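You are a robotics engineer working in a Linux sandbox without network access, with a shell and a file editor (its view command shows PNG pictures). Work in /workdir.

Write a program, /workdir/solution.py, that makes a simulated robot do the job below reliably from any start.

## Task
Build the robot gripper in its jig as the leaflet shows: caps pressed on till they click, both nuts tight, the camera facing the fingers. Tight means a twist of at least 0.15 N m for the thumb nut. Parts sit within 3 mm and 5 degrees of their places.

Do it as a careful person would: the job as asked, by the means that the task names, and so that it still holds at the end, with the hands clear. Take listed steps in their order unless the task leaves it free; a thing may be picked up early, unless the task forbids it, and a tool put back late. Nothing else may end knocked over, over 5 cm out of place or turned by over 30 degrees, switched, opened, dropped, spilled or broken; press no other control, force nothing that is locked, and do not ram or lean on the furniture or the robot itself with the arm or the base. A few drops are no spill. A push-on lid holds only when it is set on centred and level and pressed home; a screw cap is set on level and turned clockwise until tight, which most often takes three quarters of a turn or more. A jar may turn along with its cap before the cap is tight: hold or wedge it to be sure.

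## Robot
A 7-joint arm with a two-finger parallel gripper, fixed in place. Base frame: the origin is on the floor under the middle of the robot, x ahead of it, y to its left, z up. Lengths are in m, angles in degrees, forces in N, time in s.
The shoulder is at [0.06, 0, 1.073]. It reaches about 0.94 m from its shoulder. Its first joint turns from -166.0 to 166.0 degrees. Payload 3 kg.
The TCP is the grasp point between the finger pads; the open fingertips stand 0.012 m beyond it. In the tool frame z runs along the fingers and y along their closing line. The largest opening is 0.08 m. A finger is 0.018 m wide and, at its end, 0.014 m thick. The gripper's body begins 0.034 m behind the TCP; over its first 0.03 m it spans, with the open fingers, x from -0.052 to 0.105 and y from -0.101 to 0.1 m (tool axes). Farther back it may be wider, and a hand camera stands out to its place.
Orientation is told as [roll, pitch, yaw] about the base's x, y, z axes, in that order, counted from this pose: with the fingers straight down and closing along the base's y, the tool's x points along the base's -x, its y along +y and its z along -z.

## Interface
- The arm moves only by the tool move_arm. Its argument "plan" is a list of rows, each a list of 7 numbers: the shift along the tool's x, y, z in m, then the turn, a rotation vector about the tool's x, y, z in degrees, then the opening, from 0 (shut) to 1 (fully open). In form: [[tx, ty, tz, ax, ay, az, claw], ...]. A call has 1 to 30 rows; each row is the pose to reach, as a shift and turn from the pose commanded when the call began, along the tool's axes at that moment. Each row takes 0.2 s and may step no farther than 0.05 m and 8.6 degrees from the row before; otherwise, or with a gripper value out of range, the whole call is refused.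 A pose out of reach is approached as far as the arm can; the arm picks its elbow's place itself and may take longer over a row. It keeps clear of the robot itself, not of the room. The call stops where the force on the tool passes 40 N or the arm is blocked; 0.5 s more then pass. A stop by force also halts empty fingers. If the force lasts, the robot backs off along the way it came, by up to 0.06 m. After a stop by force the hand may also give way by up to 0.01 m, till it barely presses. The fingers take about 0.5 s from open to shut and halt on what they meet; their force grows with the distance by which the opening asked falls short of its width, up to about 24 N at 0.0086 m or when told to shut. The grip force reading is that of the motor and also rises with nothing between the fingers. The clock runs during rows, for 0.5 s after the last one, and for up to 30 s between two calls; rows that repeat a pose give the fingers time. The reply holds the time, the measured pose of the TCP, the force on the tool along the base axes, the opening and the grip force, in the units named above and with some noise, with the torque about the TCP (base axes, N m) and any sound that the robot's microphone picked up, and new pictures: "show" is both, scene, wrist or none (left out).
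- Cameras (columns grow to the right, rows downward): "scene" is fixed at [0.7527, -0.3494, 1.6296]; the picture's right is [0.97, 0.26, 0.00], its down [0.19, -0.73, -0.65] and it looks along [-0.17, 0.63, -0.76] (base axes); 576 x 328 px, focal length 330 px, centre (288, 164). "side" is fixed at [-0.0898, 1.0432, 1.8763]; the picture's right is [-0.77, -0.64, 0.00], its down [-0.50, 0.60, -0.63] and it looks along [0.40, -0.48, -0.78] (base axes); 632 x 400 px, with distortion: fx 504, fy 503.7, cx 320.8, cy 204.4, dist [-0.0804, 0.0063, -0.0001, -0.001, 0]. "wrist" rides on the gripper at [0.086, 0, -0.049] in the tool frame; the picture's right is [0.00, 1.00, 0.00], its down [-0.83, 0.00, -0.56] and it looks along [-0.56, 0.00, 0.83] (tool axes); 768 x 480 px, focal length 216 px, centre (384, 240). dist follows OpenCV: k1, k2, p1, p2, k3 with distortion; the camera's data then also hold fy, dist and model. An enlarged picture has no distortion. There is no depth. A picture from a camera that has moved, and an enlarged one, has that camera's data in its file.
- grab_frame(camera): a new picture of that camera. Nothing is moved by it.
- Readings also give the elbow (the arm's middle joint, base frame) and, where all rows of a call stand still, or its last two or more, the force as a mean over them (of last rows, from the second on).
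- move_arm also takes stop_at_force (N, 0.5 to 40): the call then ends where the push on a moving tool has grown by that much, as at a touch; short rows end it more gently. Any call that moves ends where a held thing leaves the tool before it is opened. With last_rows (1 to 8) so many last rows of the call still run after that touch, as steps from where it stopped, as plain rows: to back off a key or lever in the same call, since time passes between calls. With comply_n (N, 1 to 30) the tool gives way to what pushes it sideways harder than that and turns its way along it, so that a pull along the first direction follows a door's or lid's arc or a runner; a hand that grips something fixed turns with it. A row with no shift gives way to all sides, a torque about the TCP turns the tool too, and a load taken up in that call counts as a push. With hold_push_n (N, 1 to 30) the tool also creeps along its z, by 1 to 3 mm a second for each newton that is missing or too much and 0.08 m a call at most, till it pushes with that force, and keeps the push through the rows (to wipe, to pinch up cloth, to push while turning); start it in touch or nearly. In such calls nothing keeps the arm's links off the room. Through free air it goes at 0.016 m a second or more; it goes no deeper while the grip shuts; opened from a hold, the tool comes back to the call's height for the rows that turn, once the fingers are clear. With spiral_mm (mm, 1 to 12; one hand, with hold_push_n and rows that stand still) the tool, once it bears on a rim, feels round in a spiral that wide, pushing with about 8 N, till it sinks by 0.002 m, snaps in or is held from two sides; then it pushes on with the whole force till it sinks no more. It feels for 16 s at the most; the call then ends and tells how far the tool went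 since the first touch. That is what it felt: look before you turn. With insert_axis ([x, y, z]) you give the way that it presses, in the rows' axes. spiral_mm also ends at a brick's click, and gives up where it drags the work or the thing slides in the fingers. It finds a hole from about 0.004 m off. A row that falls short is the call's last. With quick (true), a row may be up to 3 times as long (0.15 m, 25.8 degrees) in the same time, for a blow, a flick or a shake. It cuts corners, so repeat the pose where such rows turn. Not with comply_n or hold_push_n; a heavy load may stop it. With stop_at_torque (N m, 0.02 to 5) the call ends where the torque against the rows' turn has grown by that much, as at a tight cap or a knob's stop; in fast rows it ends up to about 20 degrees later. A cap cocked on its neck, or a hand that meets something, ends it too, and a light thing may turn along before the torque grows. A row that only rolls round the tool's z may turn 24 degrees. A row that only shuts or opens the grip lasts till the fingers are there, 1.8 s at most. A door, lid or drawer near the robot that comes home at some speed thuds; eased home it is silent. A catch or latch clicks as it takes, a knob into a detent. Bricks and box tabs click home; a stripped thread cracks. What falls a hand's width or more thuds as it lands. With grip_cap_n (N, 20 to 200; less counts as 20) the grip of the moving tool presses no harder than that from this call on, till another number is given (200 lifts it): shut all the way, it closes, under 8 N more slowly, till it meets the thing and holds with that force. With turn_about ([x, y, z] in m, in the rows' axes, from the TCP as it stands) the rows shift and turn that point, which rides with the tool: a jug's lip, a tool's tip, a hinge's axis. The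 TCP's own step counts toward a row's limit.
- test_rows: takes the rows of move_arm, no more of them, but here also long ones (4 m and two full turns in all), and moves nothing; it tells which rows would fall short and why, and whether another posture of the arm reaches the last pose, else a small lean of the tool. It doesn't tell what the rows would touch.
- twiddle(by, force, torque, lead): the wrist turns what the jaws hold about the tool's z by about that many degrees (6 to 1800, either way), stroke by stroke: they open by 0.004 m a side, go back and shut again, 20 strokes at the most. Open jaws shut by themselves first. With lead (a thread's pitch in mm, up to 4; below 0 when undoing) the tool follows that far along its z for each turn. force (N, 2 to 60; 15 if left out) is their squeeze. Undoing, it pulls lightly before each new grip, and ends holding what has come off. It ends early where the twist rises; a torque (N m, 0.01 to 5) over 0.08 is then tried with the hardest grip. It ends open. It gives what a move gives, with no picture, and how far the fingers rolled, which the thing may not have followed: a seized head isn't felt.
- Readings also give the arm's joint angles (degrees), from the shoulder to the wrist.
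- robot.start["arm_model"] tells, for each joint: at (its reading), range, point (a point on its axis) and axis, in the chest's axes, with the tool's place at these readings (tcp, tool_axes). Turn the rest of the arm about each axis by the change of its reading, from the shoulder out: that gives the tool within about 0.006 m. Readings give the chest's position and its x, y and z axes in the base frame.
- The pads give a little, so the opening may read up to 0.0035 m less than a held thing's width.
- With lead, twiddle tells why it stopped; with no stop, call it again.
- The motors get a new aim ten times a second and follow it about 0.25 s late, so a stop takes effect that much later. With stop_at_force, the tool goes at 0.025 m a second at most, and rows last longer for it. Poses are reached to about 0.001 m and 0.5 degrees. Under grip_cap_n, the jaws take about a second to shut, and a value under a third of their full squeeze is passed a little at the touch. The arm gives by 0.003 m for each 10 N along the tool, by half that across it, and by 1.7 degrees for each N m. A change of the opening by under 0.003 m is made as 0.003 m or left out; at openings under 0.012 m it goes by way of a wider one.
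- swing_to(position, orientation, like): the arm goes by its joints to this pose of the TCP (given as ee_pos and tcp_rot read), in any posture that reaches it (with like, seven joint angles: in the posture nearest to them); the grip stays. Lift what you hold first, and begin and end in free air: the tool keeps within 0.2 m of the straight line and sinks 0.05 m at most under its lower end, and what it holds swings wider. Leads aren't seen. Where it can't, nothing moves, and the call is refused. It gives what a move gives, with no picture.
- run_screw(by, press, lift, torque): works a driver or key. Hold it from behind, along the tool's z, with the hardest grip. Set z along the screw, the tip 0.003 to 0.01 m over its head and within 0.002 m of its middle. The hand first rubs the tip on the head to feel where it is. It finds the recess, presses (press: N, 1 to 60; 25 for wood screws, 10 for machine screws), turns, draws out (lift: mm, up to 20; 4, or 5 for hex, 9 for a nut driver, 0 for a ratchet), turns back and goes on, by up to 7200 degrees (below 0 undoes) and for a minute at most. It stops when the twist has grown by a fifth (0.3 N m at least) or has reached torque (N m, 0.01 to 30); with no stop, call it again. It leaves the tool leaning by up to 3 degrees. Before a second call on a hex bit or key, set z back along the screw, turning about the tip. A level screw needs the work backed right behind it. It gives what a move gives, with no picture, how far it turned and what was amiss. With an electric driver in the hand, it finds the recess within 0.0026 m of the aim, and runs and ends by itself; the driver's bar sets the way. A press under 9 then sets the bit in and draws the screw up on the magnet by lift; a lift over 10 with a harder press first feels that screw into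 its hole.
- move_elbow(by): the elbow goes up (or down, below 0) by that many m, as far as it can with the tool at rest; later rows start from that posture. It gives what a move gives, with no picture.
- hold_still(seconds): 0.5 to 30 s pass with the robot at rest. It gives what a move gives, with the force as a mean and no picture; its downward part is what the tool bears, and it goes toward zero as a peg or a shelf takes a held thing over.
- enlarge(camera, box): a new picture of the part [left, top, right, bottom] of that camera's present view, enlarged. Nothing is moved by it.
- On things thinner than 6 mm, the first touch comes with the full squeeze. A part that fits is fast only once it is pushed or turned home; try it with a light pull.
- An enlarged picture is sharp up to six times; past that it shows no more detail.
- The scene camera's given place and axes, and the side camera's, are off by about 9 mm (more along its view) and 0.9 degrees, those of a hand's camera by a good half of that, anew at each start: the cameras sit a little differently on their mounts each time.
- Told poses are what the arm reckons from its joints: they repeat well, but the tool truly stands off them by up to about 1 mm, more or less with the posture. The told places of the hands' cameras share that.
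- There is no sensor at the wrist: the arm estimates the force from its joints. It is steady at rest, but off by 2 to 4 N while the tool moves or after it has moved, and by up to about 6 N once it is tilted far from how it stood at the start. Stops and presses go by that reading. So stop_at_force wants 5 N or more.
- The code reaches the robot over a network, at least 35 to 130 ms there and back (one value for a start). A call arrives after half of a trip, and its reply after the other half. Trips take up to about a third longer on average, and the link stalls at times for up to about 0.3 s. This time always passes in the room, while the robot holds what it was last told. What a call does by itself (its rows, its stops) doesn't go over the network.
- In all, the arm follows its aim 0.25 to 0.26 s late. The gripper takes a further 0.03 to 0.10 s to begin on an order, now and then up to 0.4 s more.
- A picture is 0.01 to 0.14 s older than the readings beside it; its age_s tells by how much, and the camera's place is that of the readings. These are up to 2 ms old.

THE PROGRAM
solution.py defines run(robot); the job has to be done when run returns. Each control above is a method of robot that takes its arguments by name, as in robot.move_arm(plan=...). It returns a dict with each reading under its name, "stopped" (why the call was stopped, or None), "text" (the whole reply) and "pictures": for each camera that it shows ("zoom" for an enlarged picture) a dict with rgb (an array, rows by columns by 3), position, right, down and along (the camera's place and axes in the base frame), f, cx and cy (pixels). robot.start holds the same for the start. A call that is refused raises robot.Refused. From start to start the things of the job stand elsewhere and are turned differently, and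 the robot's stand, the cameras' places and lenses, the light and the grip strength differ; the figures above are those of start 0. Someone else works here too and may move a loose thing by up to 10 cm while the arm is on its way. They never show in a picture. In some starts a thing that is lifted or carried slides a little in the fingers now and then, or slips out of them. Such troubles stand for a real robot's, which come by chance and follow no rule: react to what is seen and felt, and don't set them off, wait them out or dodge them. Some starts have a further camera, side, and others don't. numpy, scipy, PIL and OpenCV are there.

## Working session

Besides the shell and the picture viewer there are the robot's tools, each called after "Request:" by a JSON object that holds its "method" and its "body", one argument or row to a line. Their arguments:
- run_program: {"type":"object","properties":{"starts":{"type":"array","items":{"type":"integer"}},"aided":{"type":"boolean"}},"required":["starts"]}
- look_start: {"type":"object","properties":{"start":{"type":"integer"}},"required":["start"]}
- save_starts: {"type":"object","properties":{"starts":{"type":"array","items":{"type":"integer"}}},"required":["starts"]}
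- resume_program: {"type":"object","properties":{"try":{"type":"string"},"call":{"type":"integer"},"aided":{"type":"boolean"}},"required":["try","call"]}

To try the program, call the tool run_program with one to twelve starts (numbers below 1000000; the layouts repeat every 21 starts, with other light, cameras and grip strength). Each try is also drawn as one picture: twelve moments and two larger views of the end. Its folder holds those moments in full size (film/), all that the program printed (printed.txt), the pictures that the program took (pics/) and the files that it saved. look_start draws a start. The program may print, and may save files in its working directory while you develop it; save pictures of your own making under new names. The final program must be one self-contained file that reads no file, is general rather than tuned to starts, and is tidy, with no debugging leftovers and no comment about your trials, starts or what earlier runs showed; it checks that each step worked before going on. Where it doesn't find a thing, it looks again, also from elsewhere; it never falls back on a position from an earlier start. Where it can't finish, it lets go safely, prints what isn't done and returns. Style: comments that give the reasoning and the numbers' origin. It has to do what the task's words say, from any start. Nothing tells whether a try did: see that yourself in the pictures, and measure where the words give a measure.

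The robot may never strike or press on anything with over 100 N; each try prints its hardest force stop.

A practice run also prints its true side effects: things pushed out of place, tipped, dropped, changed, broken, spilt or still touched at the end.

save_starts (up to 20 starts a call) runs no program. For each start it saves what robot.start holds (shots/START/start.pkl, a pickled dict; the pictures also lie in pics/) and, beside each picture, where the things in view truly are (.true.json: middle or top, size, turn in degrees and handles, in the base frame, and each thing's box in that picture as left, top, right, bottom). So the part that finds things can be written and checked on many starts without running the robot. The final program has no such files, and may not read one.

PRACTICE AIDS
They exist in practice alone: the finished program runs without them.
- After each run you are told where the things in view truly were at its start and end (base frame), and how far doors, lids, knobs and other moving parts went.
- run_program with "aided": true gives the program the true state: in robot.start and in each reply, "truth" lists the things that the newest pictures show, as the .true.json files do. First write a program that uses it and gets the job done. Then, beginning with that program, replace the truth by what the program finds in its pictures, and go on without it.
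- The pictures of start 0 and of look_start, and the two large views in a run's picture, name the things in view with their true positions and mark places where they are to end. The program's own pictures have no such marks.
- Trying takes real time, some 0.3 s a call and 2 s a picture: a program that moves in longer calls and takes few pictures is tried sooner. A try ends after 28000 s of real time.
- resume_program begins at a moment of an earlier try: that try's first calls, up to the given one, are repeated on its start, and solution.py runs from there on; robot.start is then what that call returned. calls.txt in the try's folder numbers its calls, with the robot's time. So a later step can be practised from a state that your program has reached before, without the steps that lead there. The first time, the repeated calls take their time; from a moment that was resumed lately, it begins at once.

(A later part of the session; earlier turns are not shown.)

```bash
cd /workdir; cat src/70_bench.py src/80_job.py
```

```text
# ---------------------------------------------------------------- knowing the bench

TABLE = 735.0                                # a first guess; the calibration measures it
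TOUCH = 6                                    # N; the force reading wanders by up to 4 N on the move
Loose = collections.namedtuple("Loose", "score kind T")


class GiveUp(Exception):
    """The job can't be taken any further."""


def overlap(a, b):
    """Do two sightings claim the same piece of the table?"""
    plans = [cv2.convexHull(apply(part.T, part.kind.shape.corners)[:, :2].astype(np.float32)) for part in (a, b)]
    return cv2.intersectConvexConvex(*plans)[0] > 0.25 * min(cv2.contourArea(plan) for plan in plans)


def around(point, radius, height=0.0):
    return box(-radius, radius, -radius, radius, 0, height) + point


class Bench:
    """What stands where, and the looking that keeps this up to date."""

    def __init__(self, arm):
        self.arm, self.jig, self.fixtures, self.loose, self.built = arm, None, [], [], []

    def things(self, without=None):
        """(shape, pose) of everything known."""
        return ([(JIG, self.jig)] + self.fixtures + [(step.kind.shape, self.jig @ step.seat) for step in self.built]
                + [(part.kind.shape, part.T) for part in self.loose if part is not without])

    def relief(self, *more):
        return Relief(self.jig, self.things() + list(more))

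    def blockers(self, picture, things):
        view = inv(picture.camera)
        return [(shape, view @ T) for shape, T in things + [(jaws_shape(round(picture.width)), picture.tool)]]

    def travel(self, T, load=None):
        """Takes the tool, and a load given by points in its axes, over everything known to T. False if stopped.

        On the move the arm strays by up to half a row's length, so it leaves and enters close quarters slowly,
        and its rows between them are no longer than its clearance.
        """
        arm, relief = self.arm, self.relief()
        points, clearance = hand_points(round(max(arm.width, arm.opening)), 8.0), 40.0
        if load is not None:
            points, clearance = np.r_[points, load], 17.0
        start, end = (shifted(U, z=max(relief.rise(U, points) + 12, 0)) for U in (arm.T, T))
        return arm.follow(between(arm.T, start, 6) + way(relief, start, end, points, clearance)) \
            and (end[2, 3] == T[2, 3] or arm.feel(T, 4, TOUCH))

    def set_up(self):
        """Finds the jig, and uses it to find out how the hand's camera really sits."""
        arm = self.arm
        arm.go(shifted(arm.T, z=max(0.0, TABLE + 300 - arm.T[2, 3])))
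        scene = told_pose(arm.robot.start["pictures"]["scene"])      # that camera looks at the place of work
        aim = scene[:3, 3] + scene[:3, 2] * (TABLE - scene[2, 3]) / scene[2, 2]
        radius, close = np.clip(np.linalg.norm(aim[:2] - SHOULDER[:2]) - 20, 400, 700), None
        for turn in (0, -20, 20, -45, 45, -80, 80):
            way_out = azimuth(aim) + turn
            arm.go(tool_pose(*(SHOULDER[:2] + radius * heading(way_out)), TABLE + 300, way_out, 8))
            if close is None:
                arm.grip(30)
                close = arm.look(apply(arm.T, box(-12, 12, -32, 32, -10, 14)))
                arm.mount = find_jaws(close, arm.mount)
                arm.grip(80)
            jig = find_jig(arm.look(), TABLE)
            if jig is not None and self.calibrate(pose(*jig[:2, 3], TABLE, yaw_of(jig)), close):
                return
        raise GiveUp("the jig wasn't found")

    def calibrate(self, jig, close):
        arm, views, middle = self.arm, [], apply(jig, (0, 20, 135))
        for yaw in azimuth(middle) + np.array([-80, 5, 90, 170]):
            arm.go(tool_pose(*(middle[:2] + 10 * heading(yaw)), middle[2], yaw))
            views.append(arm.look(apply(jig, JIG.corners)))
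        arm.go(shifted(arm.T, z=165))
        mount, jig, support = calibrate(arm.mount, jig, views, close)
        if support > 0.6:
            arm.mount, self.jig = mount, jig
        return self.jig is not None

    def overhead(self, x, y, turn=0.0, pitch=8.0, height=340.0):
        """A tool pose above a point of the jig's axes, drawn in toward the robot as far as the reach needs."""
        place = apply(self.jig, (x, y, height))
        out = place[:2] - SHOULDER[:2]
        place[:2] = SHOULDER[:2] + out * min(1.0, 690 / np.linalg.norm(out))
        return tool_pose(*place, azimuth(place) + np.clip(wrap(yaw_of(self.jig) + 90 + turn - azimuth(place) - 45) + 45,
                                                          -90, 180), pitch)

    def find_fixtures(self):
        """The leaflet, the poster, the spool and the stand: the hand must miss them, and their colours mislead."""
        arm, pictures, missing = self.arm, [], list(FIXTURES)
        for stands in ((200, -200), (380, 0, -380)):
            for x in stands:
                arm.go(self.overhead(x, 0, pitch=-25, height=330))
                pictures.append(arm.look())
            for fixture in list(missing):
                shape, near, swing = fixture
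                T = find_fixture(pictures, shape, self.jig @ pose(*near), swing)
                if T is not None:
                    self.fixtures.append((shape, T))
                    missing.remove(fixture)
            if not missing:
                break

    def scan(self, turn=0.0, until=None):
        """Looks over the whole bench in eight tiles, or till a part of one kind is seen."""
        for x in (-420, -140, 140, 420):
            self.travel(self.overhead(x, 35, turn))
            for near, far in ((-205, 70), (-10, 265)):
                self.review(self.arm.look(apply(self.jig, box(x - 190, x + 190, near, far, 0, 1))))
            if until and self.sightings(until):
                break

    def sightings(self, kind):
        return sorted((part for part in self.loose if part.kind is kind), key=lambda part: -part.score)

    def review(self, picture):
        """Brings the list of loose parts up to date with what a picture shows."""
        def in_view(part):
            points = apply(inv(picture.camera) @ part.T, part.kind.shape.points[::8])
            hidden = [shape.hides(inv(T)[:3, 3], apply(inv(T), points), 0)
                      for shape, T in self.blockers(picture, self.things(part))]
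            return picture.inside(picture.pixels(points), 4).all() and np.any(hidden, axis=0).mean() < 0.2

        def rated(score, kind, T):           # a part that is still where it was keeps its better score
            there = [part.score for part in due if part.kind is kind and np.abs(part.T - T).max() < 4
                     and abs(wrap(yaw_of(part.T) - yaw_of(T), kind.period or 1)) < 8]
            return Loose(max([score] + there) if score > 0.25 else score, kind, T)

        due = [part for part in self.loose if in_view(part)]
        self.forget(*due)
        kinds = list(dict.fromkeys(step.kind for step in STEPS if step not in self.built))
        for least in (0.55, 0.3):            # the sure ones first: they may hide others, or be taken for them
            found = [rated(*found) for found in find_parts(picture, self.jig, self.things(), kinds)]
            for part in sorted(found, key=lambda part: -part.score):
                if part.score > least and not any(overlap(part, other) for other in self.loose):
                    self.loose.append(part)

    def forget(self, *parts):
        self.loose = [other for other in self.loose if not any(other is part for part in parts)]

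    def refit(self, part, picture, twins=()):
        """A loose part's pose from its edges in a picture, and the fit's support."""
        kind, view, blockers = part.kind, inv(picture.camera), self.blockers(picture, self.things(part))
        fits = []
        for T in (part.T @ pose(yaw=yaw) for yaw in (0, *twins)):
            sights = [(picture, kind.shape, lambda x: view @ T @ about(kind.middle, pose(*x)), blockers)]
            fit = Fit(sights, [2, 2, 0.6, 4 * bool(kind.period)], (3, 2, 1.2, 0.7, 0.45))
            fits.append((fit.share, T @ about(kind.middle, pose(*fit.x)), fit.support))
        return max(fits, key=lambda fit: fit[0])[1:]

    def measure(self, picture, others):
        """The poses of the jig (None) and the built parts as the arm must reckon them from where it now stands.

        The arm errs by up to 1 mm with its posture, and each part has some 0.5 mm of play in its seat.
        """
        view, focus = inv(picture.camera), apply(self.jig, (0, 0, 50))
        things = {None: (JIG, self.jig), **{step: (step.kind.shape, self.jig @ step.seat) for step in self.built}}

        def placed(step, x):
            T = about(focus, twist(x[:6])) @ things[step][1]
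            k = 6 + 3 * self.built.index(step) if step else 0
            return T @ pose(x[k], x[k + 1], 0, x[k + 2]) if step else T

        sights = [(picture, things[step][0], lambda x, step=step: view @ placed(step, x),
                   self.blockers(picture, [thing for key, thing in things.items() if key is not step] + others))
                  for step in things]
        play = [value for step in self.built for value in (0.5, 0.5, 1.0 * bool(step.kind.period))]
        fit = Fit(sights, [0.8, 0.8, 0.6, 0.1, 0.1, 0.2] + play)
        return {step: placed(step, fit.x) for step in things}


def seat_among(step, seen):
    """A step's seat, given where its hosts were seen."""
    ends = [apply(seen[host] @ (inv(host.seat) if host else np.eye(4)) @ step.seat, point) for point, host in step.hosts]
    nominal = seen[None] @ step.seat
    (x, y, _), (dx, dy, _) = apply(inv(nominal), ends[0]), nominal[:3, :3].T @ (ends[1] - ends[0])
    due = step.hosts[1][0]
    return nominal @ pose(x, y, 0, math.degrees(math.atan2(dy, dx) - math.atan2(due[1], due[0])))


# ---------------------------------------------------------------- handling the parts

PITCHES = (0, 15, -15, 30, -30, 45)


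class Lost(Exception):
    """The part has left the jaws."""


class Builder:
    """Fetches each part, sets it in its seat and checks it."""

    def __init__(self, robot):
        self.arm = Arm(robot)
        self.bench = Bench(self.arm)
        self.kind = self.grasp = self.held = None        # what is in the jaws, by which grasp, its pose in the tool

    def build(self):
        self.bench.set_up()
        self.bench.find_fixtures()
        self.bench.scan()
        for step in STEPS:
            self.do(step)

    def do(self, step):
        seat = self.bench.jig @ step.seat
        seats = seatings(self.bench.relief((step.kind.shape, seat)), step, seat)
        suited = [grasp._replace(cost=grasp.cost + seats[k][0], seat=seats[k][1:])
                  for k, grasp in enumerate(grasps(step.kind)) if k in seats]
        for _ in range(12):
            try:
                if not self.pick(step.kind, suited):
                    continue
                if self.grasp.seat is not None and self.insert(step):
                    self.bench.built.append(step)
                    return
                self.put_down(suited)
            except Lost:
                self.recover()
        raise GiveUp(f"the {step.name} couldn't be fitted")

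    def recover(self):
        """Looks for a part that has fallen: it lies near the way that the hand has just come."""
        arm, bench = self.arm, self.bench
        kind, self.kind = self.kind, None
        spot = apply(inv(bench.jig), arm.T[:3, 3])
        arm.opening = 80.0
        arm.go(shifted(arm.T, z=bench.jig[2, 3] + 200 - arm.T[2, 3]))
        bench.review(arm.look(around(apply(bench.jig, (*spot[:2], 0)), 130)))

    def choose(self, part, suited):
        """A grasp that also suits the seat if there is one, else any that gets the part off the table."""
        relief = self.bench.relief()
        return best_grasp(relief, part.T, suited) or best_grasp(relief, part.T, grasps(part.kind, PITCHES))

    def pick(self, kind, suited):
        arm, bench = self.arm, self.bench
        for turn in (0, 60, -60):
            if not bench.sightings(kind):
                bench.scan(turn, kind)
        if not bench.sightings(kind):
            raise GiveUp(f"no {kind.name} was found")
        part = bench.sightings(kind)[0]
        grasp = self.choose(part, suited)
        if grasp is None:
            raise GiveUp(f"the {kind.name} can't be got hold of")
        arm.opening = grasp.opening
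        bench.travel(part.T @ grasp.tool @ pose(z=-75))
        middle = apply(part.T, kind.middle * (1, 1, 0))
        first = arm.look(np.r_[around(middle, 55), apply(part.T, kind.shape.corners)])
        bench.review(first)
        near = [part for part in bench.sightings(kind) if np.linalg.norm(apply(part.T, kind.middle)[:2] - middle[:2]) < 30]
        if not near:
            return False
        T, support = bench.refit(near[0], first, kind.twins)
        bench.forget(near[0])
        if support < 0.45:
            return False
        part = Loose(1.0, kind, T)
        bench.loose.append(part)
        grasp = self.choose(part, suited)
        if grasp is None:
            return False
        target = T @ grasp.tool
        arm.opening = grasp.opening
        if not (bench.travel(shifted(target, z=kind.height - grasp.hold.z + 3)) and arm.feel(target, 3, TOUCH)):
            return False
        second = arm.look(np.r_[apply(T, kind.shape.corners), around(apply(T, grasp.hold[:3]), 16)])
        T, support = bench.refit(part, second)
        off = apply(inv(arm.T) @ T, grasp.hold[:3]) - apply(inv(grasp.tool), grasp.hold[:3])
        if support < 0.45 or np.abs(off).max() > 2:
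            return False
        arm.grip(0)
        if abs(arm.width - grasp.hold.width + 0.5) > 3:
            arm.grip(grasp.opening)
            return False
        bench.forget(part)
        self.kind, self.grasp = kind, grasp
        self.held = shifted(inv(grasp.tool), off[0], 0, off[2])
        return True

    def still_held(self):
        if self.arm.width < self.grasp.hold.width - 6 or "left the tool" in (self.arm.stopped or ""):
            raise Lost

    def carry(self, T):
        """Takes the held part to the pose T."""
        self.bench.travel(T @ inv(self.held), apply(self.held, self.kind.underside))
        self.still_held()

    def refit_held(self, picture):
        """Finds the part's pose in the jaws anew: it may have slid or tipped between them."""
        kind, view = self.kind, inv(self.arm.mount)
        pivot = apply(self.held, self.grasp.hold[:3])
        sights = [(picture, kind.shape, lambda x: view @ about(pivot, twist(x)) @ self.held,
                   [(jaws_shape(round(picture.width)), view)])]
        fit = Fit(sights, [0.5, 0.3, 0.4, 0.7, 1.0, 1.5 * bool(kind.period)])
        starts = [fit.x]
        if fit.support < 0.8:
            starts += [(x, 0, z, 0, tip, 0) for x in (-4, 0, 4) for z in (0, 3, 6, 9) for tip in range(-24, 25, 6)]
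        slid = max((Fit(sights, [4, 0.4, 5, 1.5, 15, 2 * bool(kind.period)], start=start) for start in starts),
                   key=lambda fit: fit.count)
        if slid.count > 1.03 * fit.count or np.abs(fit.x[[0, 2, 4]] / (0.8, 0.8, 1.5)).max() > 1:
            fit = slid
        self.held = about(pivot, twist(fit.x)) @ self.held
        return fit.support > 0.4

    def look_at_held(self, *more):
        picture = self.arm.look(np.concatenate([apply(self.arm.T @ self.held, self.kind.shape.corners), *more]))
        if not self.refit_held(picture):
            raise GiveUp("held part not recognised")
        return picture

    def put_down(self, suited):
        """Sets the held part on a free spot, turned so that it can be taken anew by a grasp that suits its seat."""
        arm, bench, kind, grasp = self.arm, self.bench, self.kind, self.grasp
        relief, here = bench.relief(), apply(arm.T @ self.held, kind.middle)
        grid = np.stack(np.meshgrid(np.arange(-540, 541, 20), np.arange(-140, 181, 20)), -1).reshape(-1, 2)
        spots = apply(bench.jig, level(grid, 0))
        spots = spots[np.abs(np.linalg.norm(spots[:, :2] - SHOULDER[:2], axis=1) - 600) < 140]
        room = np.concatenate([kind.underside[::3] + (*15 * heading(a), 0) for a in range(0, 360, 60)])
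        best = None
        for spot in sorted(spots, key=lambda spot: np.linalg.norm(spot - here)):
            for yaw in range(0, 360, 20):
                T = pose(*spot, yaw) @ pose(*-kind.middle[:2])
                if relief.rise(T, room) > 0.5:
                    continue
                down = best_grasp(relief, shifted(T, z=1.5), [grasp._replace(tool=inv(self.held), cost=0)])
                again = down and best_grasp(relief, T, suited[:12])
                if again:
                    cost = down.cost + again.cost + np.linalg.norm(spot - here) / 100
                    if best is None or cost < best[0]:
                        best = cost, T, down.opening
            if best and np.linalg.norm(spot - here) > np.linalg.norm(best[1][:3, 3] - here) + 60:
                break
        if best is None:
            raise GiveUp(f"there is no room to take the {kind.name} anew")
        _, T, opening = best
        self.carry(shifted(T, z=16))
        self.look_at_held()
        arm.feel(shifted(T, z=-1.0) @ inv(self.held), 1.5, TOUCH)
        self.still_held()
        self.let_go(opening)
        bench.loose.append(Loose(1.0, kind, T))

    def let_go(self, opening):
        arm = self.arm
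        arm.grip(opening)
        arm.feel(shifted(arm.T, z=self.kind.height - self.grasp.hold.z + 5), 4, 15)
        self.kind = None

    def insert(self, step):
        """True once the held part is in its seat; False if it is still held and has to be taken anew."""
        arm, bench, kind = self.arm, self.bench, self.kind
        planned = self.grasp.seat[0]
        turn = inv(bench.jig @ step.seat) @ planned
        for _ in range(3):
            self.carry(shifted(planned, z=step.entry + 18))
            picture = self.look_at_held(apply(planned, kind.shape.corners), around(apply(planned, self.grasp.hold[:3]), 25))
            seat = seat_among(step, bench.measure(picture, [(kind.shape, arm.T @ self.held)])) @ turn
            home = seat @ inv(self.held)
            room = roomiest(bench.relief((kind.shape, planned)), planned @ inv(self.held), self.grasp.hold.width,
                            step.slide + 1)
            if not room or not in_reach(home) or tilt_of(home @ DOWN) > (4 if kind in (CAP, NUT) else 12):
                return False
            _, opening, rise = room
            for height in (step.entry + 9, step.entry + 2.5):
                arm.feel(shifted(home, z=height), 2, TOUCH)
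                self.still_held()
            arm.feel(shifted(home, z=rise or -1.0), 1.2, 8)
            short = arm.T[2, 3] - home[2, 3] - rise
            self.note(step, short)
            self.still_held()
            if short < 2.5 or kind in (CAP, NUT):
                break
            arm.feel(shifted(arm.T, z=step.entry + 6 - short), 3, 15)
        else:
            return False
        if kind is CAP:
            arm.feel(shifted(home, z=-8), 0.7, 26)
            self.note(step, arm.T[2, 3] - home[2, 3])
        if kind is NUT:
            for _ in range(4):
                arm.note(arm.robot.twiddle(by=1800, force=15, torque=0.22, lead=0.8))
                self.note(step, arm.T[2, 3] - home[2, 3])
                if arm.T[2, 3] - home[2, 3] < 1:
                    break
        self.let_go(opening)
        arm.follow(between(arm.T, shifted(home, z=50), 10) + [shifted(home, z=50)])
        return self.check(step)

    def note(self, step, short):
        pass

    def check(self, step):
        arm, bench, kind = self.arm, self.bench, step.kind
        nominal = bench.jig @ step.seat
        picture = arm.look(np.r_[apply(nominal, kind.shape.corners), around(apply(nominal, kind.middle), 40)])
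        seat = seat_among(step, bench.measure(picture, [(kind.shape, nominal)]))
        view = inv(picture.camera)
        sights = [(picture, kind.shape, lambda x: view @ seat @ about(kind.middle, twist(x)),
                   bench.blockers(picture, bench.things()))]
        fits = [Fit(sights, [1, 1, 6, 2, 2, 3 * bool(kind.period)], start=[0, 0, z, 0, 0, 0]) for z in range(0, 13, 3)]
        fit = max(fits, key=lambda fit: fit.count)
        if fit.support < 0.3:
            raise GiveUp('not seated')
        return True


def run(robot):
    try:
        Builder(robot).build()
    except GiveUp as reason:
        print("Not done:", reason)
```

```bash
cd /workdir; cat devwrap.py mk.py lg.sh dev.py
```

```text
# ================================================================ DEV ONLY
import pickle as _pk, time as _tm, base64 as _b64, traceback as _tb, zlib as _zl
np.set_printoptions(suppress=True, linewidth=200, precision=2)
_LOG = open('log.txt', 'w'); _S = dict(calls=0, pics=0, t0=_tm.time(), pic=None, builder=None)
def _log(*a):
    print('[%d %.0f]' % (_S['calls'], _tm.time() - _S['t0']), *a, file=_LOG); _LOG.flush()
class _Robot:
    def __init__(s, r): s._r = r; s.start = r.start; s.Refused = r.Refused
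    def __getattr__(s, n):
        f = getattr(s._r, n)
        def g(**k):
            _S['calls'] += 1
            r = f(**k)
            if n != 'enlarge':
                extra = {a: b for a, b in r.items() if a not in ('clock','ee_pos','tcp_rot','wrist_force','moment','width','finger_force','joint angles','elbow','chest position','chest axes','text','pictures','stopped','truth','mean force') and b is not None and not a.startswith(('joints allow','stopped in'))}
                _log('   ', n, len(k.get('plan', ())), {a: b for a, b in k.items() if a != 'plan'} or '', 't%.0f' % r['clock'], np.array(r['ee_pos']) * 1000, np.array(r['tcp_rot']), 'F', np.array(r['wrist_force']), 'w%.1f' % (r['width'] * 1000), 'g%.0f' % r['finger_force'], 'J', np.array(r['joint angles']).round().astype(int), 'STOP ' + str(r['stopped']).split('; the commanded')[0] if r.get('stopped') else '', extra or '')
                if n != 'move_arm' or 'click' in r['text'] or 'thud' in r['text']: _log('      TEXT', r['text'].split('clock')[0][:600].replace('\n', ' | '))
            return r
        return g
_look = Arm.look
def _look2(s, points=None):
    p = _look(s, points); p.n = _S['calls']; _S['pic'] = p
    _pk.dump((dict(rgb=cv2.imencode('.png', p.rgb)[1], f=p.f, cx=p.cx + .5, cy=p.cy + .5), p.tool, s.mount, p.width, _state(_S['builder'])), open('p%03d.pkl' % p.n, 'wb'))
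    _log('    look f=%.0f' % p.f); return p
Arm.look = _look2
_fit = Fit.__init__
def _fit2(s, *a, **k):
    _fit(s, *a, **k); _S.setdefault('fits', []).append(s)
Fit.__init__ = _fit2
def _draw(name, fits):
    p = _S['pic']; im = (255 * (p.rgb[..., ::-1] / 255.) ** 0.6).astype(np.uint8).copy()
    for f in fits:
        for e, place in getattr(f, 'seen', []):
            if e.picture is not p: continue
            T = place(f.x); uv = p.pixels(apply(T, e.points)); ok = (e.weight > 0) & (np.abs(e.misses(T)) < 0.3)
            for (u, v), o in zip(np.rint(uv).astype(int), ok):
                if 0 <= u < im.shape[1] and 0 <= v < im.shape[0]: im[v, u] = (0, 255, 0) if o else (0, 0, 255)
    cv2.putText(im, name, (4, 14), 0, 0.5, (0, 255, 255), 1)
    cv2.imwrite('o%03d_%s.jpg' % (p.n, name.split()[0]), im, [1, 92])
def _fmt(v):
    if isinstance(v, np.ndarray) and v.shape == (4, 4): return str(np.r_[v[:3, 3], yaw_of(v)])
    if isinstance(v, Loose): return '%s %.2f %s' % (v.kind.name, v.score, _fmt(v.T))
    if isinstance(v, Grasp): return 'grasp(hold %s tool %s pitch %s open %.1f cost %.1f seat %s)' % (tuple(v.hold)[:5], _fmt(v.tool @ DOWN), v.pitch, v.opening, v.cost, v.seat and v.seat[1:])
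    if isinstance(v, (Step, Kind)): return v.name
    if isinstance(v, tuple): return '(' + ', '.join(_fmt(x) for x in v) + ')'
    if isinstance(v, (list, dict, Picture)): return '.'
    if isinstance(v, float): return '%.2f' % v
    return str(v) if len(str(v)) < 80 else '.'
def _trace(cls, name, fits=0, pre=False):
    f = getattr(cls, name, None)
    if f is None: return
    def g(s, *a, **k):
        if name == 'refit' and _S.get('in_review'): return f(s, *a, **k)
        if name == 'review': _S['in_review'] = True
        if pre: _log('>', name, *[_fmt(x) for x in a])
        n0 = len(_S.setdefault('fits', [])); t = _tm.process_time()
        h0 = getattr(s, 'held', None); r = f(s, *a, **k)
        if name == 'refit_held': pv = apply(h0, s.grasp.hold[:3]); _log('      HELD', s.kind.name, tuple(s.grasp.hold)[:4], untwist(pose(*-pv) @ s.held @ inv(h0) @ pose(*pv)))
        if name == 'review': _S['in_review'] = False
        _log('<', name, *[_fmt(x) for x in a], '->', _fmt(r), 'cpu %.1f' % (_tm.process_time() - t))
        if fits:
            fs = _S['fits'][n0:]
            for q in sorted(fs, key=lambda q: -q.count)[:fits]: _log('      fit sup %.2f share %.2f n %d x' % (q.support, q.share, q.count), q.x[:30], 'err', q.error[:6])
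            if fs and _S['pic'] is not None: _draw(name + ' ' + ' '.join(_fmt(x) for x in a)[:40], [max(fs, key=lambda q: q.count)])
            del _S['fits'][n0:]
        elif name in ('review', 'set_up', 'find_fixtures'): del _S['fits'][n0:]
        if name == 'scan': _log('      loose', '; '.join(_fmt(x) for x in s.loose))
        if name == 'find_fixtures': _log('      fixtures', *[_fmt(inv(s.jig) @ T) for _, T in s.fixtures], 'jig', _fmt(s.jig), 'mount', untwist(inv(s.arm.told_mount) @ s.arm.mount))
        if name in ('scan', 'do', 'pick'): _save()
        return r
    setattr(cls, name, g)
_KINDS = {st.kind.name: st.kind for st in STEPS}
def _state(b):
    be = b.bench; shapes = [f[0] for f in FIXTURES]
    return dict(mount=b.arm.mount, told=b.arm.told_mount, lens={k: v for k, v in b.arm.lens.items() if k in ('f', 'cx', 'cy')}, opening=b.arm.opening, jig=be.jig, T=b.arm.T, width=b.arm.width,
                fixtures=[(shapes.index(s), T) for s, T in be.fixtures], loose=[(p.score, p.kind.name, p.T) for p in be.loose], built=[STEPS.index(s) for s in be.built],
                kind=b.kind and b.kind.name, held=b.held, grasp=b.grasp and (tuple(b.grasp.hold), *b.grasp[1:]))
def _restore(b, st):
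    be = b.bench; a = b.arm
    a.mount, a.told_mount, a.opening = st['mount'], st['told'], st['opening']; a.lens = dict(st['lens'], rgb=np.zeros((480, 768, 3), np.uint8))
    be.jig = st['jig']; be.fixtures = [(FIXTURES[k][0], T) for k, T in st['fixtures']]
    be.loose = [Loose(s, _KINDS[n], T) for s, n, T in st['loose']]; be.built = [STEPS[k] for k in st['built']]
    b.kind = st['kind'] and _KINDS[st['kind']]; b.held = st['held']; b.grasp = st['grasp'] and Grasp(Hold(*st['grasp'][0]), *st['grasp'][1:])
def _save():
    b = _S['builder']
    if b.kind is None:
        _pk.dump(_state(b), open('s%03d.pkl' % _S['calls'], 'wb')); _log('SAVED', _S['calls'], 'built', len(b.bench.built))
for _n in ('set_up', 'find_fixtures', 'scan', 'review'): _trace(Bench, _n)
_trace(Bench, 'refit', 3); _trace(Bench, 'measure', 1)
for _n in ('refit_held', 'check', 'seated'): _trace(Builder, _n, 1)
for _n in ('choose', 'note'): _trace(Builder, _n)
for _n in ('do', 'pick', 'put_down', 'insert', 'press', 'tighten', 'recover'): _trace(Builder, _n, pre=True)
_init = Builder.__init__
def _init2(s, robot):
    if _RESUME:
        robot.start = dict(robot.start, pictures={'wrist': dict(right=[1, 0, 0], down=[0, 1, 0], along=[0, 0, 1], position=[0, 0, 0])})
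    _init(s, robot); _S['builder'] = s
    if _RESUME:
        _restore(s, _pk.loads(_zl.decompress(_b64.b64decode(_RESUME[1])))); _S['calls'] = _RESUME[0]
        s.bench.set_up = s.bench.find_fixtures = lambda: None
        scan = s.bench.scan; s.bench.scan = lambda *a, **k: scan(*a, **k) if a or k else None
        do = s.do; s.do = lambda step: None if step in s.bench.built else do(step)
    do2 = s.do
    def do3(step):
        if STEPS.index(step) >= _UNTIL: raise GiveUp('dev stop')
        return do2(step)
    s.do = do3
Builder.__init__ = _init2
_run = run
def run(robot):
    try: _run(_Robot(robot))
    except Exception: _log(_tb.format_exc()); print(_tb.format_exc())
    b = _S['builder']; print('built', len(b.bench.built), 'calls', _S['calls'], 'real %.0f s' % (_tm.time() - _S['t0']), 'cpu %.0f' % _tm.process_time())
"""mk.py [until] [run call [statefile]] [+probe.py] -> dev solution.py"""
import sys,glob,base64,zlib,ast,pickle
extra=[a[1:] for a in sys.argv if a.startswith('+')]; a=[x for x in sys.argv if not x.startswith('+')]
until=int(a[1]) if len(a)>1 else 99
res=None
if len(a)>3:
    d=glob.glob(f'/workdir/runs/{a[2]}*')[0]
    st=pickle.load(open(f'{d}/{a[4]}.pkl' if len(a)>4 else f'{d}/s{int(a[3]):03d}.pkl','rb'))
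    if isinstance(st,tuple): st=st[-1]
    res=(int(a[3]),base64.b64encode(zlib.compress(pickle.dumps(st))).decode())
src=''.join(open(f).read() for f in sorted(glob.glob('/workdir/src/[0-8]*.py')))
src+=f'\n_UNTIL={until}\n_RESUME={res!r}\n'+open('/workdir/devwrap.py').read()+''.join(open(f).read() for f in extra)
ast.parse(src); open('/workdir/solution.py','w').write(src); print(len(src.splitlines()),'lines')
#!/bin/bash
# lg.sh run [from call] [to call]
awk -v a=${2:-0} -v b=${3:-99999} '{n=substr($1,2)+0; if(substr($1,1,1)!="[" || (n>=a && n<=b)) print}' runs/$1*/log.txt | grep -vE 'look f=|< review|SAVED' | sed -E 's/ J \[[^]]*\]//; s/\{.stop_at_force.: ([0-9.]+)\}/sf\1/; s/ cpu [0-9.]+//; s/ +/ /g; s/move_arm/mv/; s/the force on the tool changed by as much as was asked/force/' | cut -c1-${W:-170}
import sys,pickle,glob,json,time
import numpy as np
np.set_printoptions(suppress=True,linewidth=200,precision=2)
def load(*names):
    g={}
    src=''
    for n in names: src+=open(glob.glob(f'/workdir/src/{n}*.py')[0]).read()
    exec(compile(src,'src','exec'),g); return g
def overlay(g,pic,items,blockers=(),crop=None,gam=0.55,zoom=1):
    import cv2
    im=(255*(pic.rgb[...,::-1]/255.)**gam).astype(np.uint8).copy()
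    if zoom!=1: im=cv2.resize(im,None,fx=zoom,fy=zoom,interpolation=cv2.INTER_CUBIC)
    inv=g['inv']; C=inv(pic.camera)
    for k,(shape,T) in enumerate(items):
        bl=[(s,C@U) for s,U in list(blockers)+[it for j,it in enumerate(items) if j!=k]]
        e=g['Edges'](pic,shape,C@T,bl,most=3000)
        for (u,v),o in zip(e.uv,e.outline):
            u,v=int(round((u+.5)*zoom-.5)),int(round((v+.5)*zoom-.5))
            if 0<=u<im.shape[1] and 0<=v<im.shape[0]: im[v,u]=(0,0,255) if o else (255,0,255)
    return im
```

```bash
cd /workdir; for s in 0 1 3 4; do echo == $s; ./lg.sh 021_start$s | grep -E '> do|note|TEXT|left the tool|< check|Give|Trace' | cut -c1-150 | awk '!/< check/' ; done
```

```text
== 0
[32 85] > do frame
[45 114] < note frame 0.29 -> None
[49 120] > do servo
[63 156] < note servo 0.85 -> None
[67 162] > do pinion
[91 222] < note pinion 0.67 -> None
[95 229] > do right gear link
[108 266] < note right gear link 0.26 -> None
[112 272] > do left gear link
[119 287] mv 22 t231 [450.2 366.4 858.4] [ -0.1 -0.1 140.3] F [-0.6 -0.6 0.6] w0.0 g18 STOP stopped in row 11: the held thing left the tool 
[133 336] < note left gear link -0.21 -> None
[137 344] > do right guide link
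[150 379] < note right guide link 0.48 -> None
[154 384] > do left guide link
[167 432] < note left guide link 0.39 -> None
[171 443] > do right finger
[183 482] < note right finger 0.90 -> None
[187 488] > do left finger
[199 519] < note left finger 0.55 -> None
[203 525] > do cap of the right gear link
[216 564] < note cap of the right gear link 1.57 -> None
[217 574] < note cap of the right gear link -0.53 -> None
[221 582] > do cap of the right guide link
[234 614] < note cap of the right guide link 1.94 -> None
[235 623] < note cap of the right guide link -0.16 -> None
[239 630] > do cap of the left gear link
[266 690] < note cap of the left gear link 1.23 -> None
[267 700] < note cap of the left gear link -0.77 -> None
[271 708] > do cap of the left guide link
[300 776] < note cap of the left guide link 1.21 -> None
[301 785] < note cap of the left guide link -1.09 -> None
[305 795] > do right pad
[317 823] < note right pad 6.59 -> None
[323 837] < note right pad 6.87 -> None
[329 851] < note right pad 6.85 -> None
[348 897] < note right pad 6.73 -> None
[354 912] < note right pad 6.42 -> None
[360 927] < note right pad 7.20 -> None
[378 970] < note right pad 13.92 -> None
[384 981] < note right pad 14.00 -> None
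[390 994] < note right pad 13.38 -> None
[403 1017] mv 22 t775 [702.1 329.9 822.2] [-0.2 0.2 87.1] F [-0.4 0.3 0.5] w0.0 g13 STOP stopped in row 12: the held thing left the tool 
== 1
[32 84] > do frame
[45 113] < note frame 0.45 -> None
[49 119] > do servo
[63 154] < note servo -0.36 -> None
[67 159] > do pinion
[92 216] < note pinion 1.03 -> None
[96 223] > do right gear link
[109 264] < note right gear link -0.02 -> None
[113 271] > do left gear link
[126 315] < note left gear link 0.09 -> None
[130 320] > do right guide link
[158 394] < note right guide link 0.30 -> None
[162 402] > do left guide link
[190 496] < note left guide link 0.18 -> None
[194 501] > do right finger
[205 529] < note right finger 1.07 -> None
[209 535] > do left finger
[217 552] mv 16 t422 [224.2 794.8 771.9] [ 0.1 30.1 -161. ] F [0.5 0.6 0.5] w0.0 g18 STOP stopped in row 5: the held thing left the tool 
[243 616] < note left finger 0.26 -> None
[247 623] > do cap of the right gear link
[258 649] < note cap of the right gear link 1.91 -> None
[259 657] < note cap of the right gear link 0.61 -> None
[263 665] > do cap of the right guide link
[275 694] < note cap of the right guide link 1.57 -> None
[276 704] < note cap of the right guide link -0.33 -> None
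[280 709] > do cap of the left gear link
[292 736] < note cap of the left gear link 1.46 -> None
[293 743] < note cap of the left gear link 0.26 -> None
[297 751] > do cap of the left guide link
[309 783] < note cap of the left guide link 1.95 -> None
[310 791] < note cap of the left guide link 0.55 -> None
[314 800] > do right pad
[326 826] < note right pad 14.55 -> None
[332 836] < note right pad 13.49 -> None
[338 848] < note right pad 13.75 -> None
[357 887] < note right pad -0.08 -> None
[361 892] > do left pad
== 3
[32 90] > do frame
[44 118] < note frame 0.64 -> None
[48 124] > do servo
== 4
[32 88] > do frame
[45 117] < note frame 0.60 -> None
[49 123] > do servo
[64 166] < note servo -0.30 -> None
[68 172] > do pinion
[81 202] < note pinion 1.03 -> None
[85 208] > do right gear link
[97 241] < note right gear link 0.35 -> None
[101 248] > do left gear link
[114 294] < note left gear link 0.28 -> None
[118 302] > do right guide link
[131 339] < note right guide link 0.40 -> None
[135 346] > do left guide link
[148 379] < note left guide link 0.48 -> None
[152 383] > do right finger
[165 426] < note right finger 0.08 -> None
[169 433] > do left finger
[181 473] < note left finger 0.57 -> None
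[185 479] > do cap of the right gear link
[198 509] < note cap of the right gear link 1.87 -> None
[199 517] < note cap of the right gear link 0.47 -> None
[203 525] > do cap of the right guide link
[215 561] < note cap of the right guide link 2.39 -> None
[216 573] < note cap of the right guide link 0.49 -> None
[220 584] > do cap of the left gear link
[233 618] < note cap of the left gear link 1.34 -> None
[234 626] < note cap of the left gear link -0.06 -> None
[238 635] > do cap of the left guide link
[265 695] < note cap of the left guide link 1.19 -> None
[266 702] < note cap of the left guide link -0.11 -> None
[270 710] > do right pad
[282 738] < note right pad 6.89 -> None
[288 750] < note right pad 13.28 -> None
[294 764] < note right pad 6.89 -> None
[312 802] < note right pad 10.50 -> None
[318 815] < note right pad -0.01 -> None
[322 820] > do left pad
[345 860] < note left pad 13.82 -> None
[351 872] < note left pad 12.91 -> None
[357 883] < note left pad 13.53 -> None
[376 921] < note left pad 13.73 -> None
[382 932] < note left pad 12.71 -> None
[388 943] < note left pad 13.81 -> None
[407 981] < note left pad 13.74 -> None
[413 993] < note left pad 13.66 -> None
[419 1005] < note left pad 13.68 -> None
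[438 1043] < note left pad 14.31 -> None
[444 1052] < note left pad 14.64 -> None
[450 1061] < note left pad 14.37 -> None
[469 1095] < note left pad 6.85 -> None
[475 1105] < note left pad 13.09 -> None
[481 1115] < note left pad 13.09 -> None
[500 1145] < note left pad 13.01 -> None
[506 1156] < note left pad 7.08 -> None
[512 1166] < note left pad 13.09 -> None
[531 1196] < note left pad 13.61 -> None
[537 1206] < note left pad 13.96 -> None
[543 1216] < note left pad 13.68 -> None
[562 1249] < note left pad 12.79 -> None
[568 1261] < note left pad 12.41 -> None
[574 1271] < note left pad 12.42 -> None
[593 1307] < note left pad 12.51 -> None
[599 1318] < note left pad 12.86 -> None
[605 1329] < note left pad 13.06 -> None
[624 1366] < note left pad 7.07 -> None
[630 1379] < note left pad 6.88 -> None
[636 1392] < note left pad 6.95 -> None
[655 1423] < note left pad 13.12 -> None
[661 1431] < note left pad 13.18 -> None
[667 1442] < note left pad 6.96 -> None
```

```bash
cd /workdir; ls runs/021_start0; ls runs | tail -30; cat runs/021_start4/printed.txt | head
```

```text
calls.txt
film
film.png
log.txt
o035_refit.jpg
o038_refit.jpg
o042_measure.jpg
o042_refit_held.jpg
o049_check.jpg
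o049_measure.jpg
o051_refit.jpg
o054_refit.jpg
o059_measure.jpg
o059_refit_held.jpg
o067_check.jpg
o067_measure.jpg
o069_refit.jpg
o072_refit.jpg
o075_refit_held.jpg
o080_refit.jpg
o083_refit.jpg
o088_measure.jpg
o088_refit_held.jpg
o095_check.jpg
o095_measure.jpg
o097_refit.jpg
o100_refit.jpg
o104_measure.jpg
o104_refit_held.jpg
o112_check.jpg
o112_measure.jpg
o114_refit.jpg
o117_refit.jpg
o123_refit.jpg
o126_refit.jpg
o129_measure.jpg
o129_refit_held.jpg
o137_check.jpg
o137_measure.jpg
o139_refit.jpg
o142_refit.jpg
o146_measure.jpg
o146_refit_held.jpg
o154_check.jpg
o154_measure.jpg
o157_refit.jpg
o160_refit.jpg
o163_measure.jpg
o163_refit_held.jpg
o171_check.jpg
o171_measure.jpg
o173_refit.jpg
o177_refit.jpg
o180_measure.jpg
o180_refit_held.jpg
o187_check.jpg
o187_measure.jpg
o189_refit.jpg
o192_refit.jpg
o196_measure.jpg
o196_refit_held.jpg
o203_check.jpg
o203_measure.jpg
o206_refit.jpg
o209_refit.jpg
o213_measure.jpg
o213_refit_held.jpg
o221_check.jpg
o221_measure.jpg
o223_refit.jpg
o227_refit.jpg
o231_measure.jpg
o231_refit_held.jpg
o239_check.jpg
o239_measure.jpg
o241_refit.jpg
o245_refit.jpg
o249_refit_held.jpg
o255_refit.jpg
o259_refit.jpg
o263_measure.jpg
o263_refit_held.jpg
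o271_check.jpg
o271_measure.jpg
o274_refit.jpg
o278_refit.jpg
o284_refit_held.jpg
o290_refit.jpg
o293_refit.jpg
o297_measure.jpg
o297_refit_held.jpg
o305_check.jpg
o305_measure.jpg
o307_refit.jpg
o310_refit.jpg
o314_measure.jpg
o314_refit_held.jpg
o320_measure.jpg
o320_refit_held.jpg
o326_measure.jpg
o326_refit_held.jpg
o333_refit_held.jpg
o338_refit.jpg
o341_refit.jpg
o345_measure.jpg
o345_refit_held.jpg
o351_measure.jpg
o351_refit_held.jpg
o357_measure.jpg
o357_refit_held.jpg
o364_refit_held.jpg
o369_refit.jpg
o372_refit.jpg
o375_measure.jpg
o375_refit_held.jpg
o381_measure.jpg
o381_refit_held.jpg
o387_measure.jpg
o387_refit_held.jpg
o393_refit_held.jpg
o398_refit.jpg
o401_refit.jpg
p004.pkl
p006.pkl
p008.pkl
p010.pkl
p012.pkl
p014.pkl
p018.pkl
p020.pkl
p022.pkl
p023.pkl
p025.pkl
p026.pkl
p028.pkl
p029.pkl
p031.pkl
p032.pkl
p035.pkl
p038.pkl
p042.pkl
p049.pkl
p051.pkl
p054.pkl
p059.pkl
p067.pkl
p069.pkl
p072.pkl
p075.pkl
p080.pkl
p083.pkl
p088.pkl
p095.pkl
p097.pkl
p100.pkl
p104.pkl
p112.pkl
p114.pkl
p117.pkl
p121.pkl
p123.pkl
p126.pkl
p129.pkl
p137.pkl
p139.pkl
p142.pkl
p146.pkl
p154.pkl
p157.pkl
p160.pkl
p163.pkl
p171.pkl
p173.pkl
p177.pkl
p180.pkl
p187.pkl
p189.pkl
p192.pkl
p196.pkl
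p203.pkl
p206.pkl
p209.pkl
p213.pkl
p221.pkl
p223.pkl
p227.pkl
p231.pkl
p239.pkl
p241.pkl
p245.pkl
p249.pkl
p255.pkl
p259.pkl
p263.pkl
p271.pkl
p274.pkl
p278.pkl
p284.pkl
p290.pkl
p293.pkl
p297.pkl
p305.pkl
p307.pkl
p310.pkl
p314.pkl
p320.pkl
p326.pkl
p333.pkl
p338.pkl
p341.pkl
p345.pkl
p351.pkl
p357.pkl
p364.pkl
p369.pkl
p372.pkl
p375.pkl
p381.pkl
p387.pkl
p393.pkl
p398.pkl
p401.pkl
p405.pkl
pics
printed.txt
s032.pkl
s049.pkl
s067.pkl
s095.pkl
s112.pkl
s137.pkl
s154.pkl
s171.pkl
s187.pkl
s203.pkl
s221.pkl
s239.pkl
s271.pkl
s305.pkl
solution.py
002_start1
003_start0
004_start0
005_start0
006_start0
007_start0
008_start0
009_start1
009_start10
009_start12
009_start17
009_start3
009_start4
009_start8
009_start9
010_start0
011_start0
012_start0
013_start0
014_start0
015_start0
016_start0
017_start0
018_start0
019_start0
020_start0
021_start0
021_start1
021_start3
021_start4
Not done: the left pad couldn't be fitted
built 14 calls 674 real 1455 s cpu 57
```

```bash
cd /workdir; grep -ihE 'click|sound|thud|heard' runs/021_start*/log.txt runs/021_start*/calls.txt | cut -c1-300 | head -20; sed -n '214,219p' runs/021_start0/calls.txt | cut -c1-400; W=250 ./lg.sh 021_start0 213 221
```

```text
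[217 574]     move_arm 15 {'stop_at_force': 26} t425 [616.2 343.8 820.4] [-0.5 -0.3 65.3] F [-3.2 -2.9 19.5] w15.2 g24 J [  3  43  32 102 -32  44 -14]  {'heard': 'snap'}
[235 623]     move_arm 16 {'stop_at_force': 26} t457 [633.  369.7 820.8] [-0.7 -2.5 65.7] F [-5.8 -4.6 22.2] w15.2 g24 J [  6  46  30  96 -31  43 -15]  {'heard': 'snap'}
[267 700]     move_arm 15 {'stop_at_force': 26} t518 [540.4 418.8 820.7] [-0.1 -2.  75.1] F [-3.6 -2.4 19.4] w15.2 g24 J [  8  42  34 107 -33  40 -14]  {'heard': 'snap'}
[301 785]     move_arm 15 {'stop_at_force': 26} t589 [569.9 437.4 820.5] [ 0.  -0.9 75.4] F [-2.2 -2.5 18.8] w15.2 g24 J [  6  49  39  97 -39  48 -12]  {'heard': 'snap'}
[259 657]     move_arm 16 {'stop_at_force': 26} t503 [510.1 449.4 822.2] [ 0.3 -0.1 74.3] F [-3.2 -5.3 22.4] w15.2 g26 J [  4  48  45 104 -44  48  -3]  {'heard': 'snap'}
[276 704]     move_arm 15 {'stop_at_force': 26} t537 [528.5 479.  821.2] [-0.4  0.1 75.1] F [-0.7 -4.2 20. ] w15.2 g26 J [  9  52  44  96 -44  51  -4]  {'heard': 'snap'}
[293 743]     move_arm 15 {'stop_at_force': 26} t569 [433.9 523.8 822. ] [-0.4 -0.3 85. ] F [-0.4 -6.1 15.7] w15.0 g26 J [ 13  49  46 103 -46  48  -3]  {'heard': 'snap'}
[310 791]     move_arm 16 {'stop_at_force': 26} t602 [463.7 542.6 822.3] [-1.  -2.7 75.9] F [ -2.6 -10.6  21.8] w15.2 g26 J [ 16  51  43  97 -45  48   3]  {'heard': 'snap'}
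[199 517]     move_arm 16 {'stop_at_force': 26} t393 [474.5 413.2 821.4] [-0.2 -0.1 75.2] F [-4.4 -1.9 24.9] w14.9 g44 J [-77 -54 118 114  62  53 -68]  {'heard': 'snap'}
[216 573]     move_arm 16 {'stop_at_force': 26} t426 [492.9 443.3 821.4] [-0.1 -3.6 75.3] F [-5.7 -5.4 19.6] w14.8 g44 J [-82 -55 122 109  64  52 -67]  {'heard': 'snap'}
[234 626]     move_arm 15 {'stop_at_force': 26} t461 [398.7 485.8 821.8] [ 0.4 -0.5 84.6] F [-4.2 -2.5 26.2] w14.9 g44 J [-70 -51 122 113  59  51 -66]  {'heard': 'snap'}
[266 702]     move_arm 15 {'stop_at_force': 26} t524 [428.5 507.7 822.5] [-0.2 -0.6 75.4] F [-2.1 -0.6 20.8] w14.9 g44 J [-76 -54 124 106  58  53 -55]  {'heard': 'snap'}
214 416.8 s move_arm
215 418.4 s move_arm
216 421.1 s move_arm
217 424.9 s move_arm
218 426.4 s move_arm
219 428.1 s move_arm
[213 551] HELD cap (0, 0, 2.2, None) [-0.25 0.03 -0.04 -0.04 0.22 0. ]
[213 551] < refit_held . -> True
[213 551] fit sup 1.00 share 0.73 n 70 x [-0.25 0.03 -0.04 -0.04 0.22 0. ] err [0.27 0.07 0.18 0.64 0.8 0. ]
[213 551] < measure . . -> .
[213 551] fit sup 0.90 share 0.85 n 1030 x [-0.11 0.51 0.2 -0.12 0.02 -0.1 0.03 0.04 0.01 0. 0. 0. 0. 0. 0. 0.02 0.05 0.39 0. 0. 0. -0.19 0.06 0.37 -0.05 0.02 -0.34 0.1 -0.15 -1.17] err [0.06 0.08 0.12 0.03 0.04 0.03]
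[214 555] mv 6 sf6 t417 [615.7 343.1 836.6] [ 0. -0.3 65.3] F [ 0.4 -1.3 1.6] w14.8 g24 
[215 558] mv 5 sf6 t418 [614.8 343.6 830.1] [ 0.1 0.4 65.3] F [ 0.6 -0.4 1.3] w14.8 g24 
[216 564] mv 10 sf8 t421 [614.9 343.5 822.5] [ 0. -0.4 64.8] F [-0.2 -0.9 6. ] w14.8 g24 
[216 564] < note cap of the right gear link 1.57 -> None
[217 574] mv 15 sf26 t425 [616.2 343.8 820.4] [-0.5 -0.3 65.3] F [-3.2 -2.9 19.5] w15.2 g24 {'heard': 'snap'}
[217 574] < note cap of the right gear link -0.53 -> None
[218 577] mv 1 t426 [616.4 343.9 819.3] [-0.5 -0.3 65.3] F [ 0.3 -1.7 1.7] w26.0 g0 
[219 579] mv 5 sf15 t428 [615.5 342.4 825.5] [-0.1 0. 65.3] F [ 0.8 -0.3 0.9] w26.0 g0 
[220 580] mv 6 t430 [615.3 343.2 870.6] [-0.1 0. 65.3] F [-0.6 0.8 0.1] w26.0 g0 
[221 582] < measure . . -> .
[221 582] fit sup 0.88 share 0.80 n 1889 x [-0.26 0.51 0.17 -0.05 0.04 -0.04 0.24 0.3 0.07 0. 0. 0. 0.09 0.19 0.31 0.47 -0.25 1. -0.12 -0.29 0.05 0.15 0.01 0.35 -0.18 -0.29 -0.02 -0.08 0.43 0.06] err [0.05 0.07 0.11 0.04 0.04 0.03]
[221 582] < check cap of the right gear link -> True
[221 582] fit sup 0.97 share 0.79 n 158 x [ 0.09 0.01 0.26 -0.62 -0.1 0. ] err [0.13 0.23 0.32 1.06 0.73 0. ]
[221 582] < insert cap of the right gear link -> True
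[221 582] < do cap of the right gear link -> None
[221 582] > do cap of the right guide link
[221 582] > pick cap .
[221 582] < choose cap 0.95 [479.59 229.77 734.59 0. ] . -> grasp(hold (0, 0, 2.2, None, 16) tool [-1.5 -2.6 14. 60. ] pitch 0 open 24.0 cost 2.7 seat (26.0, 0.0))
```

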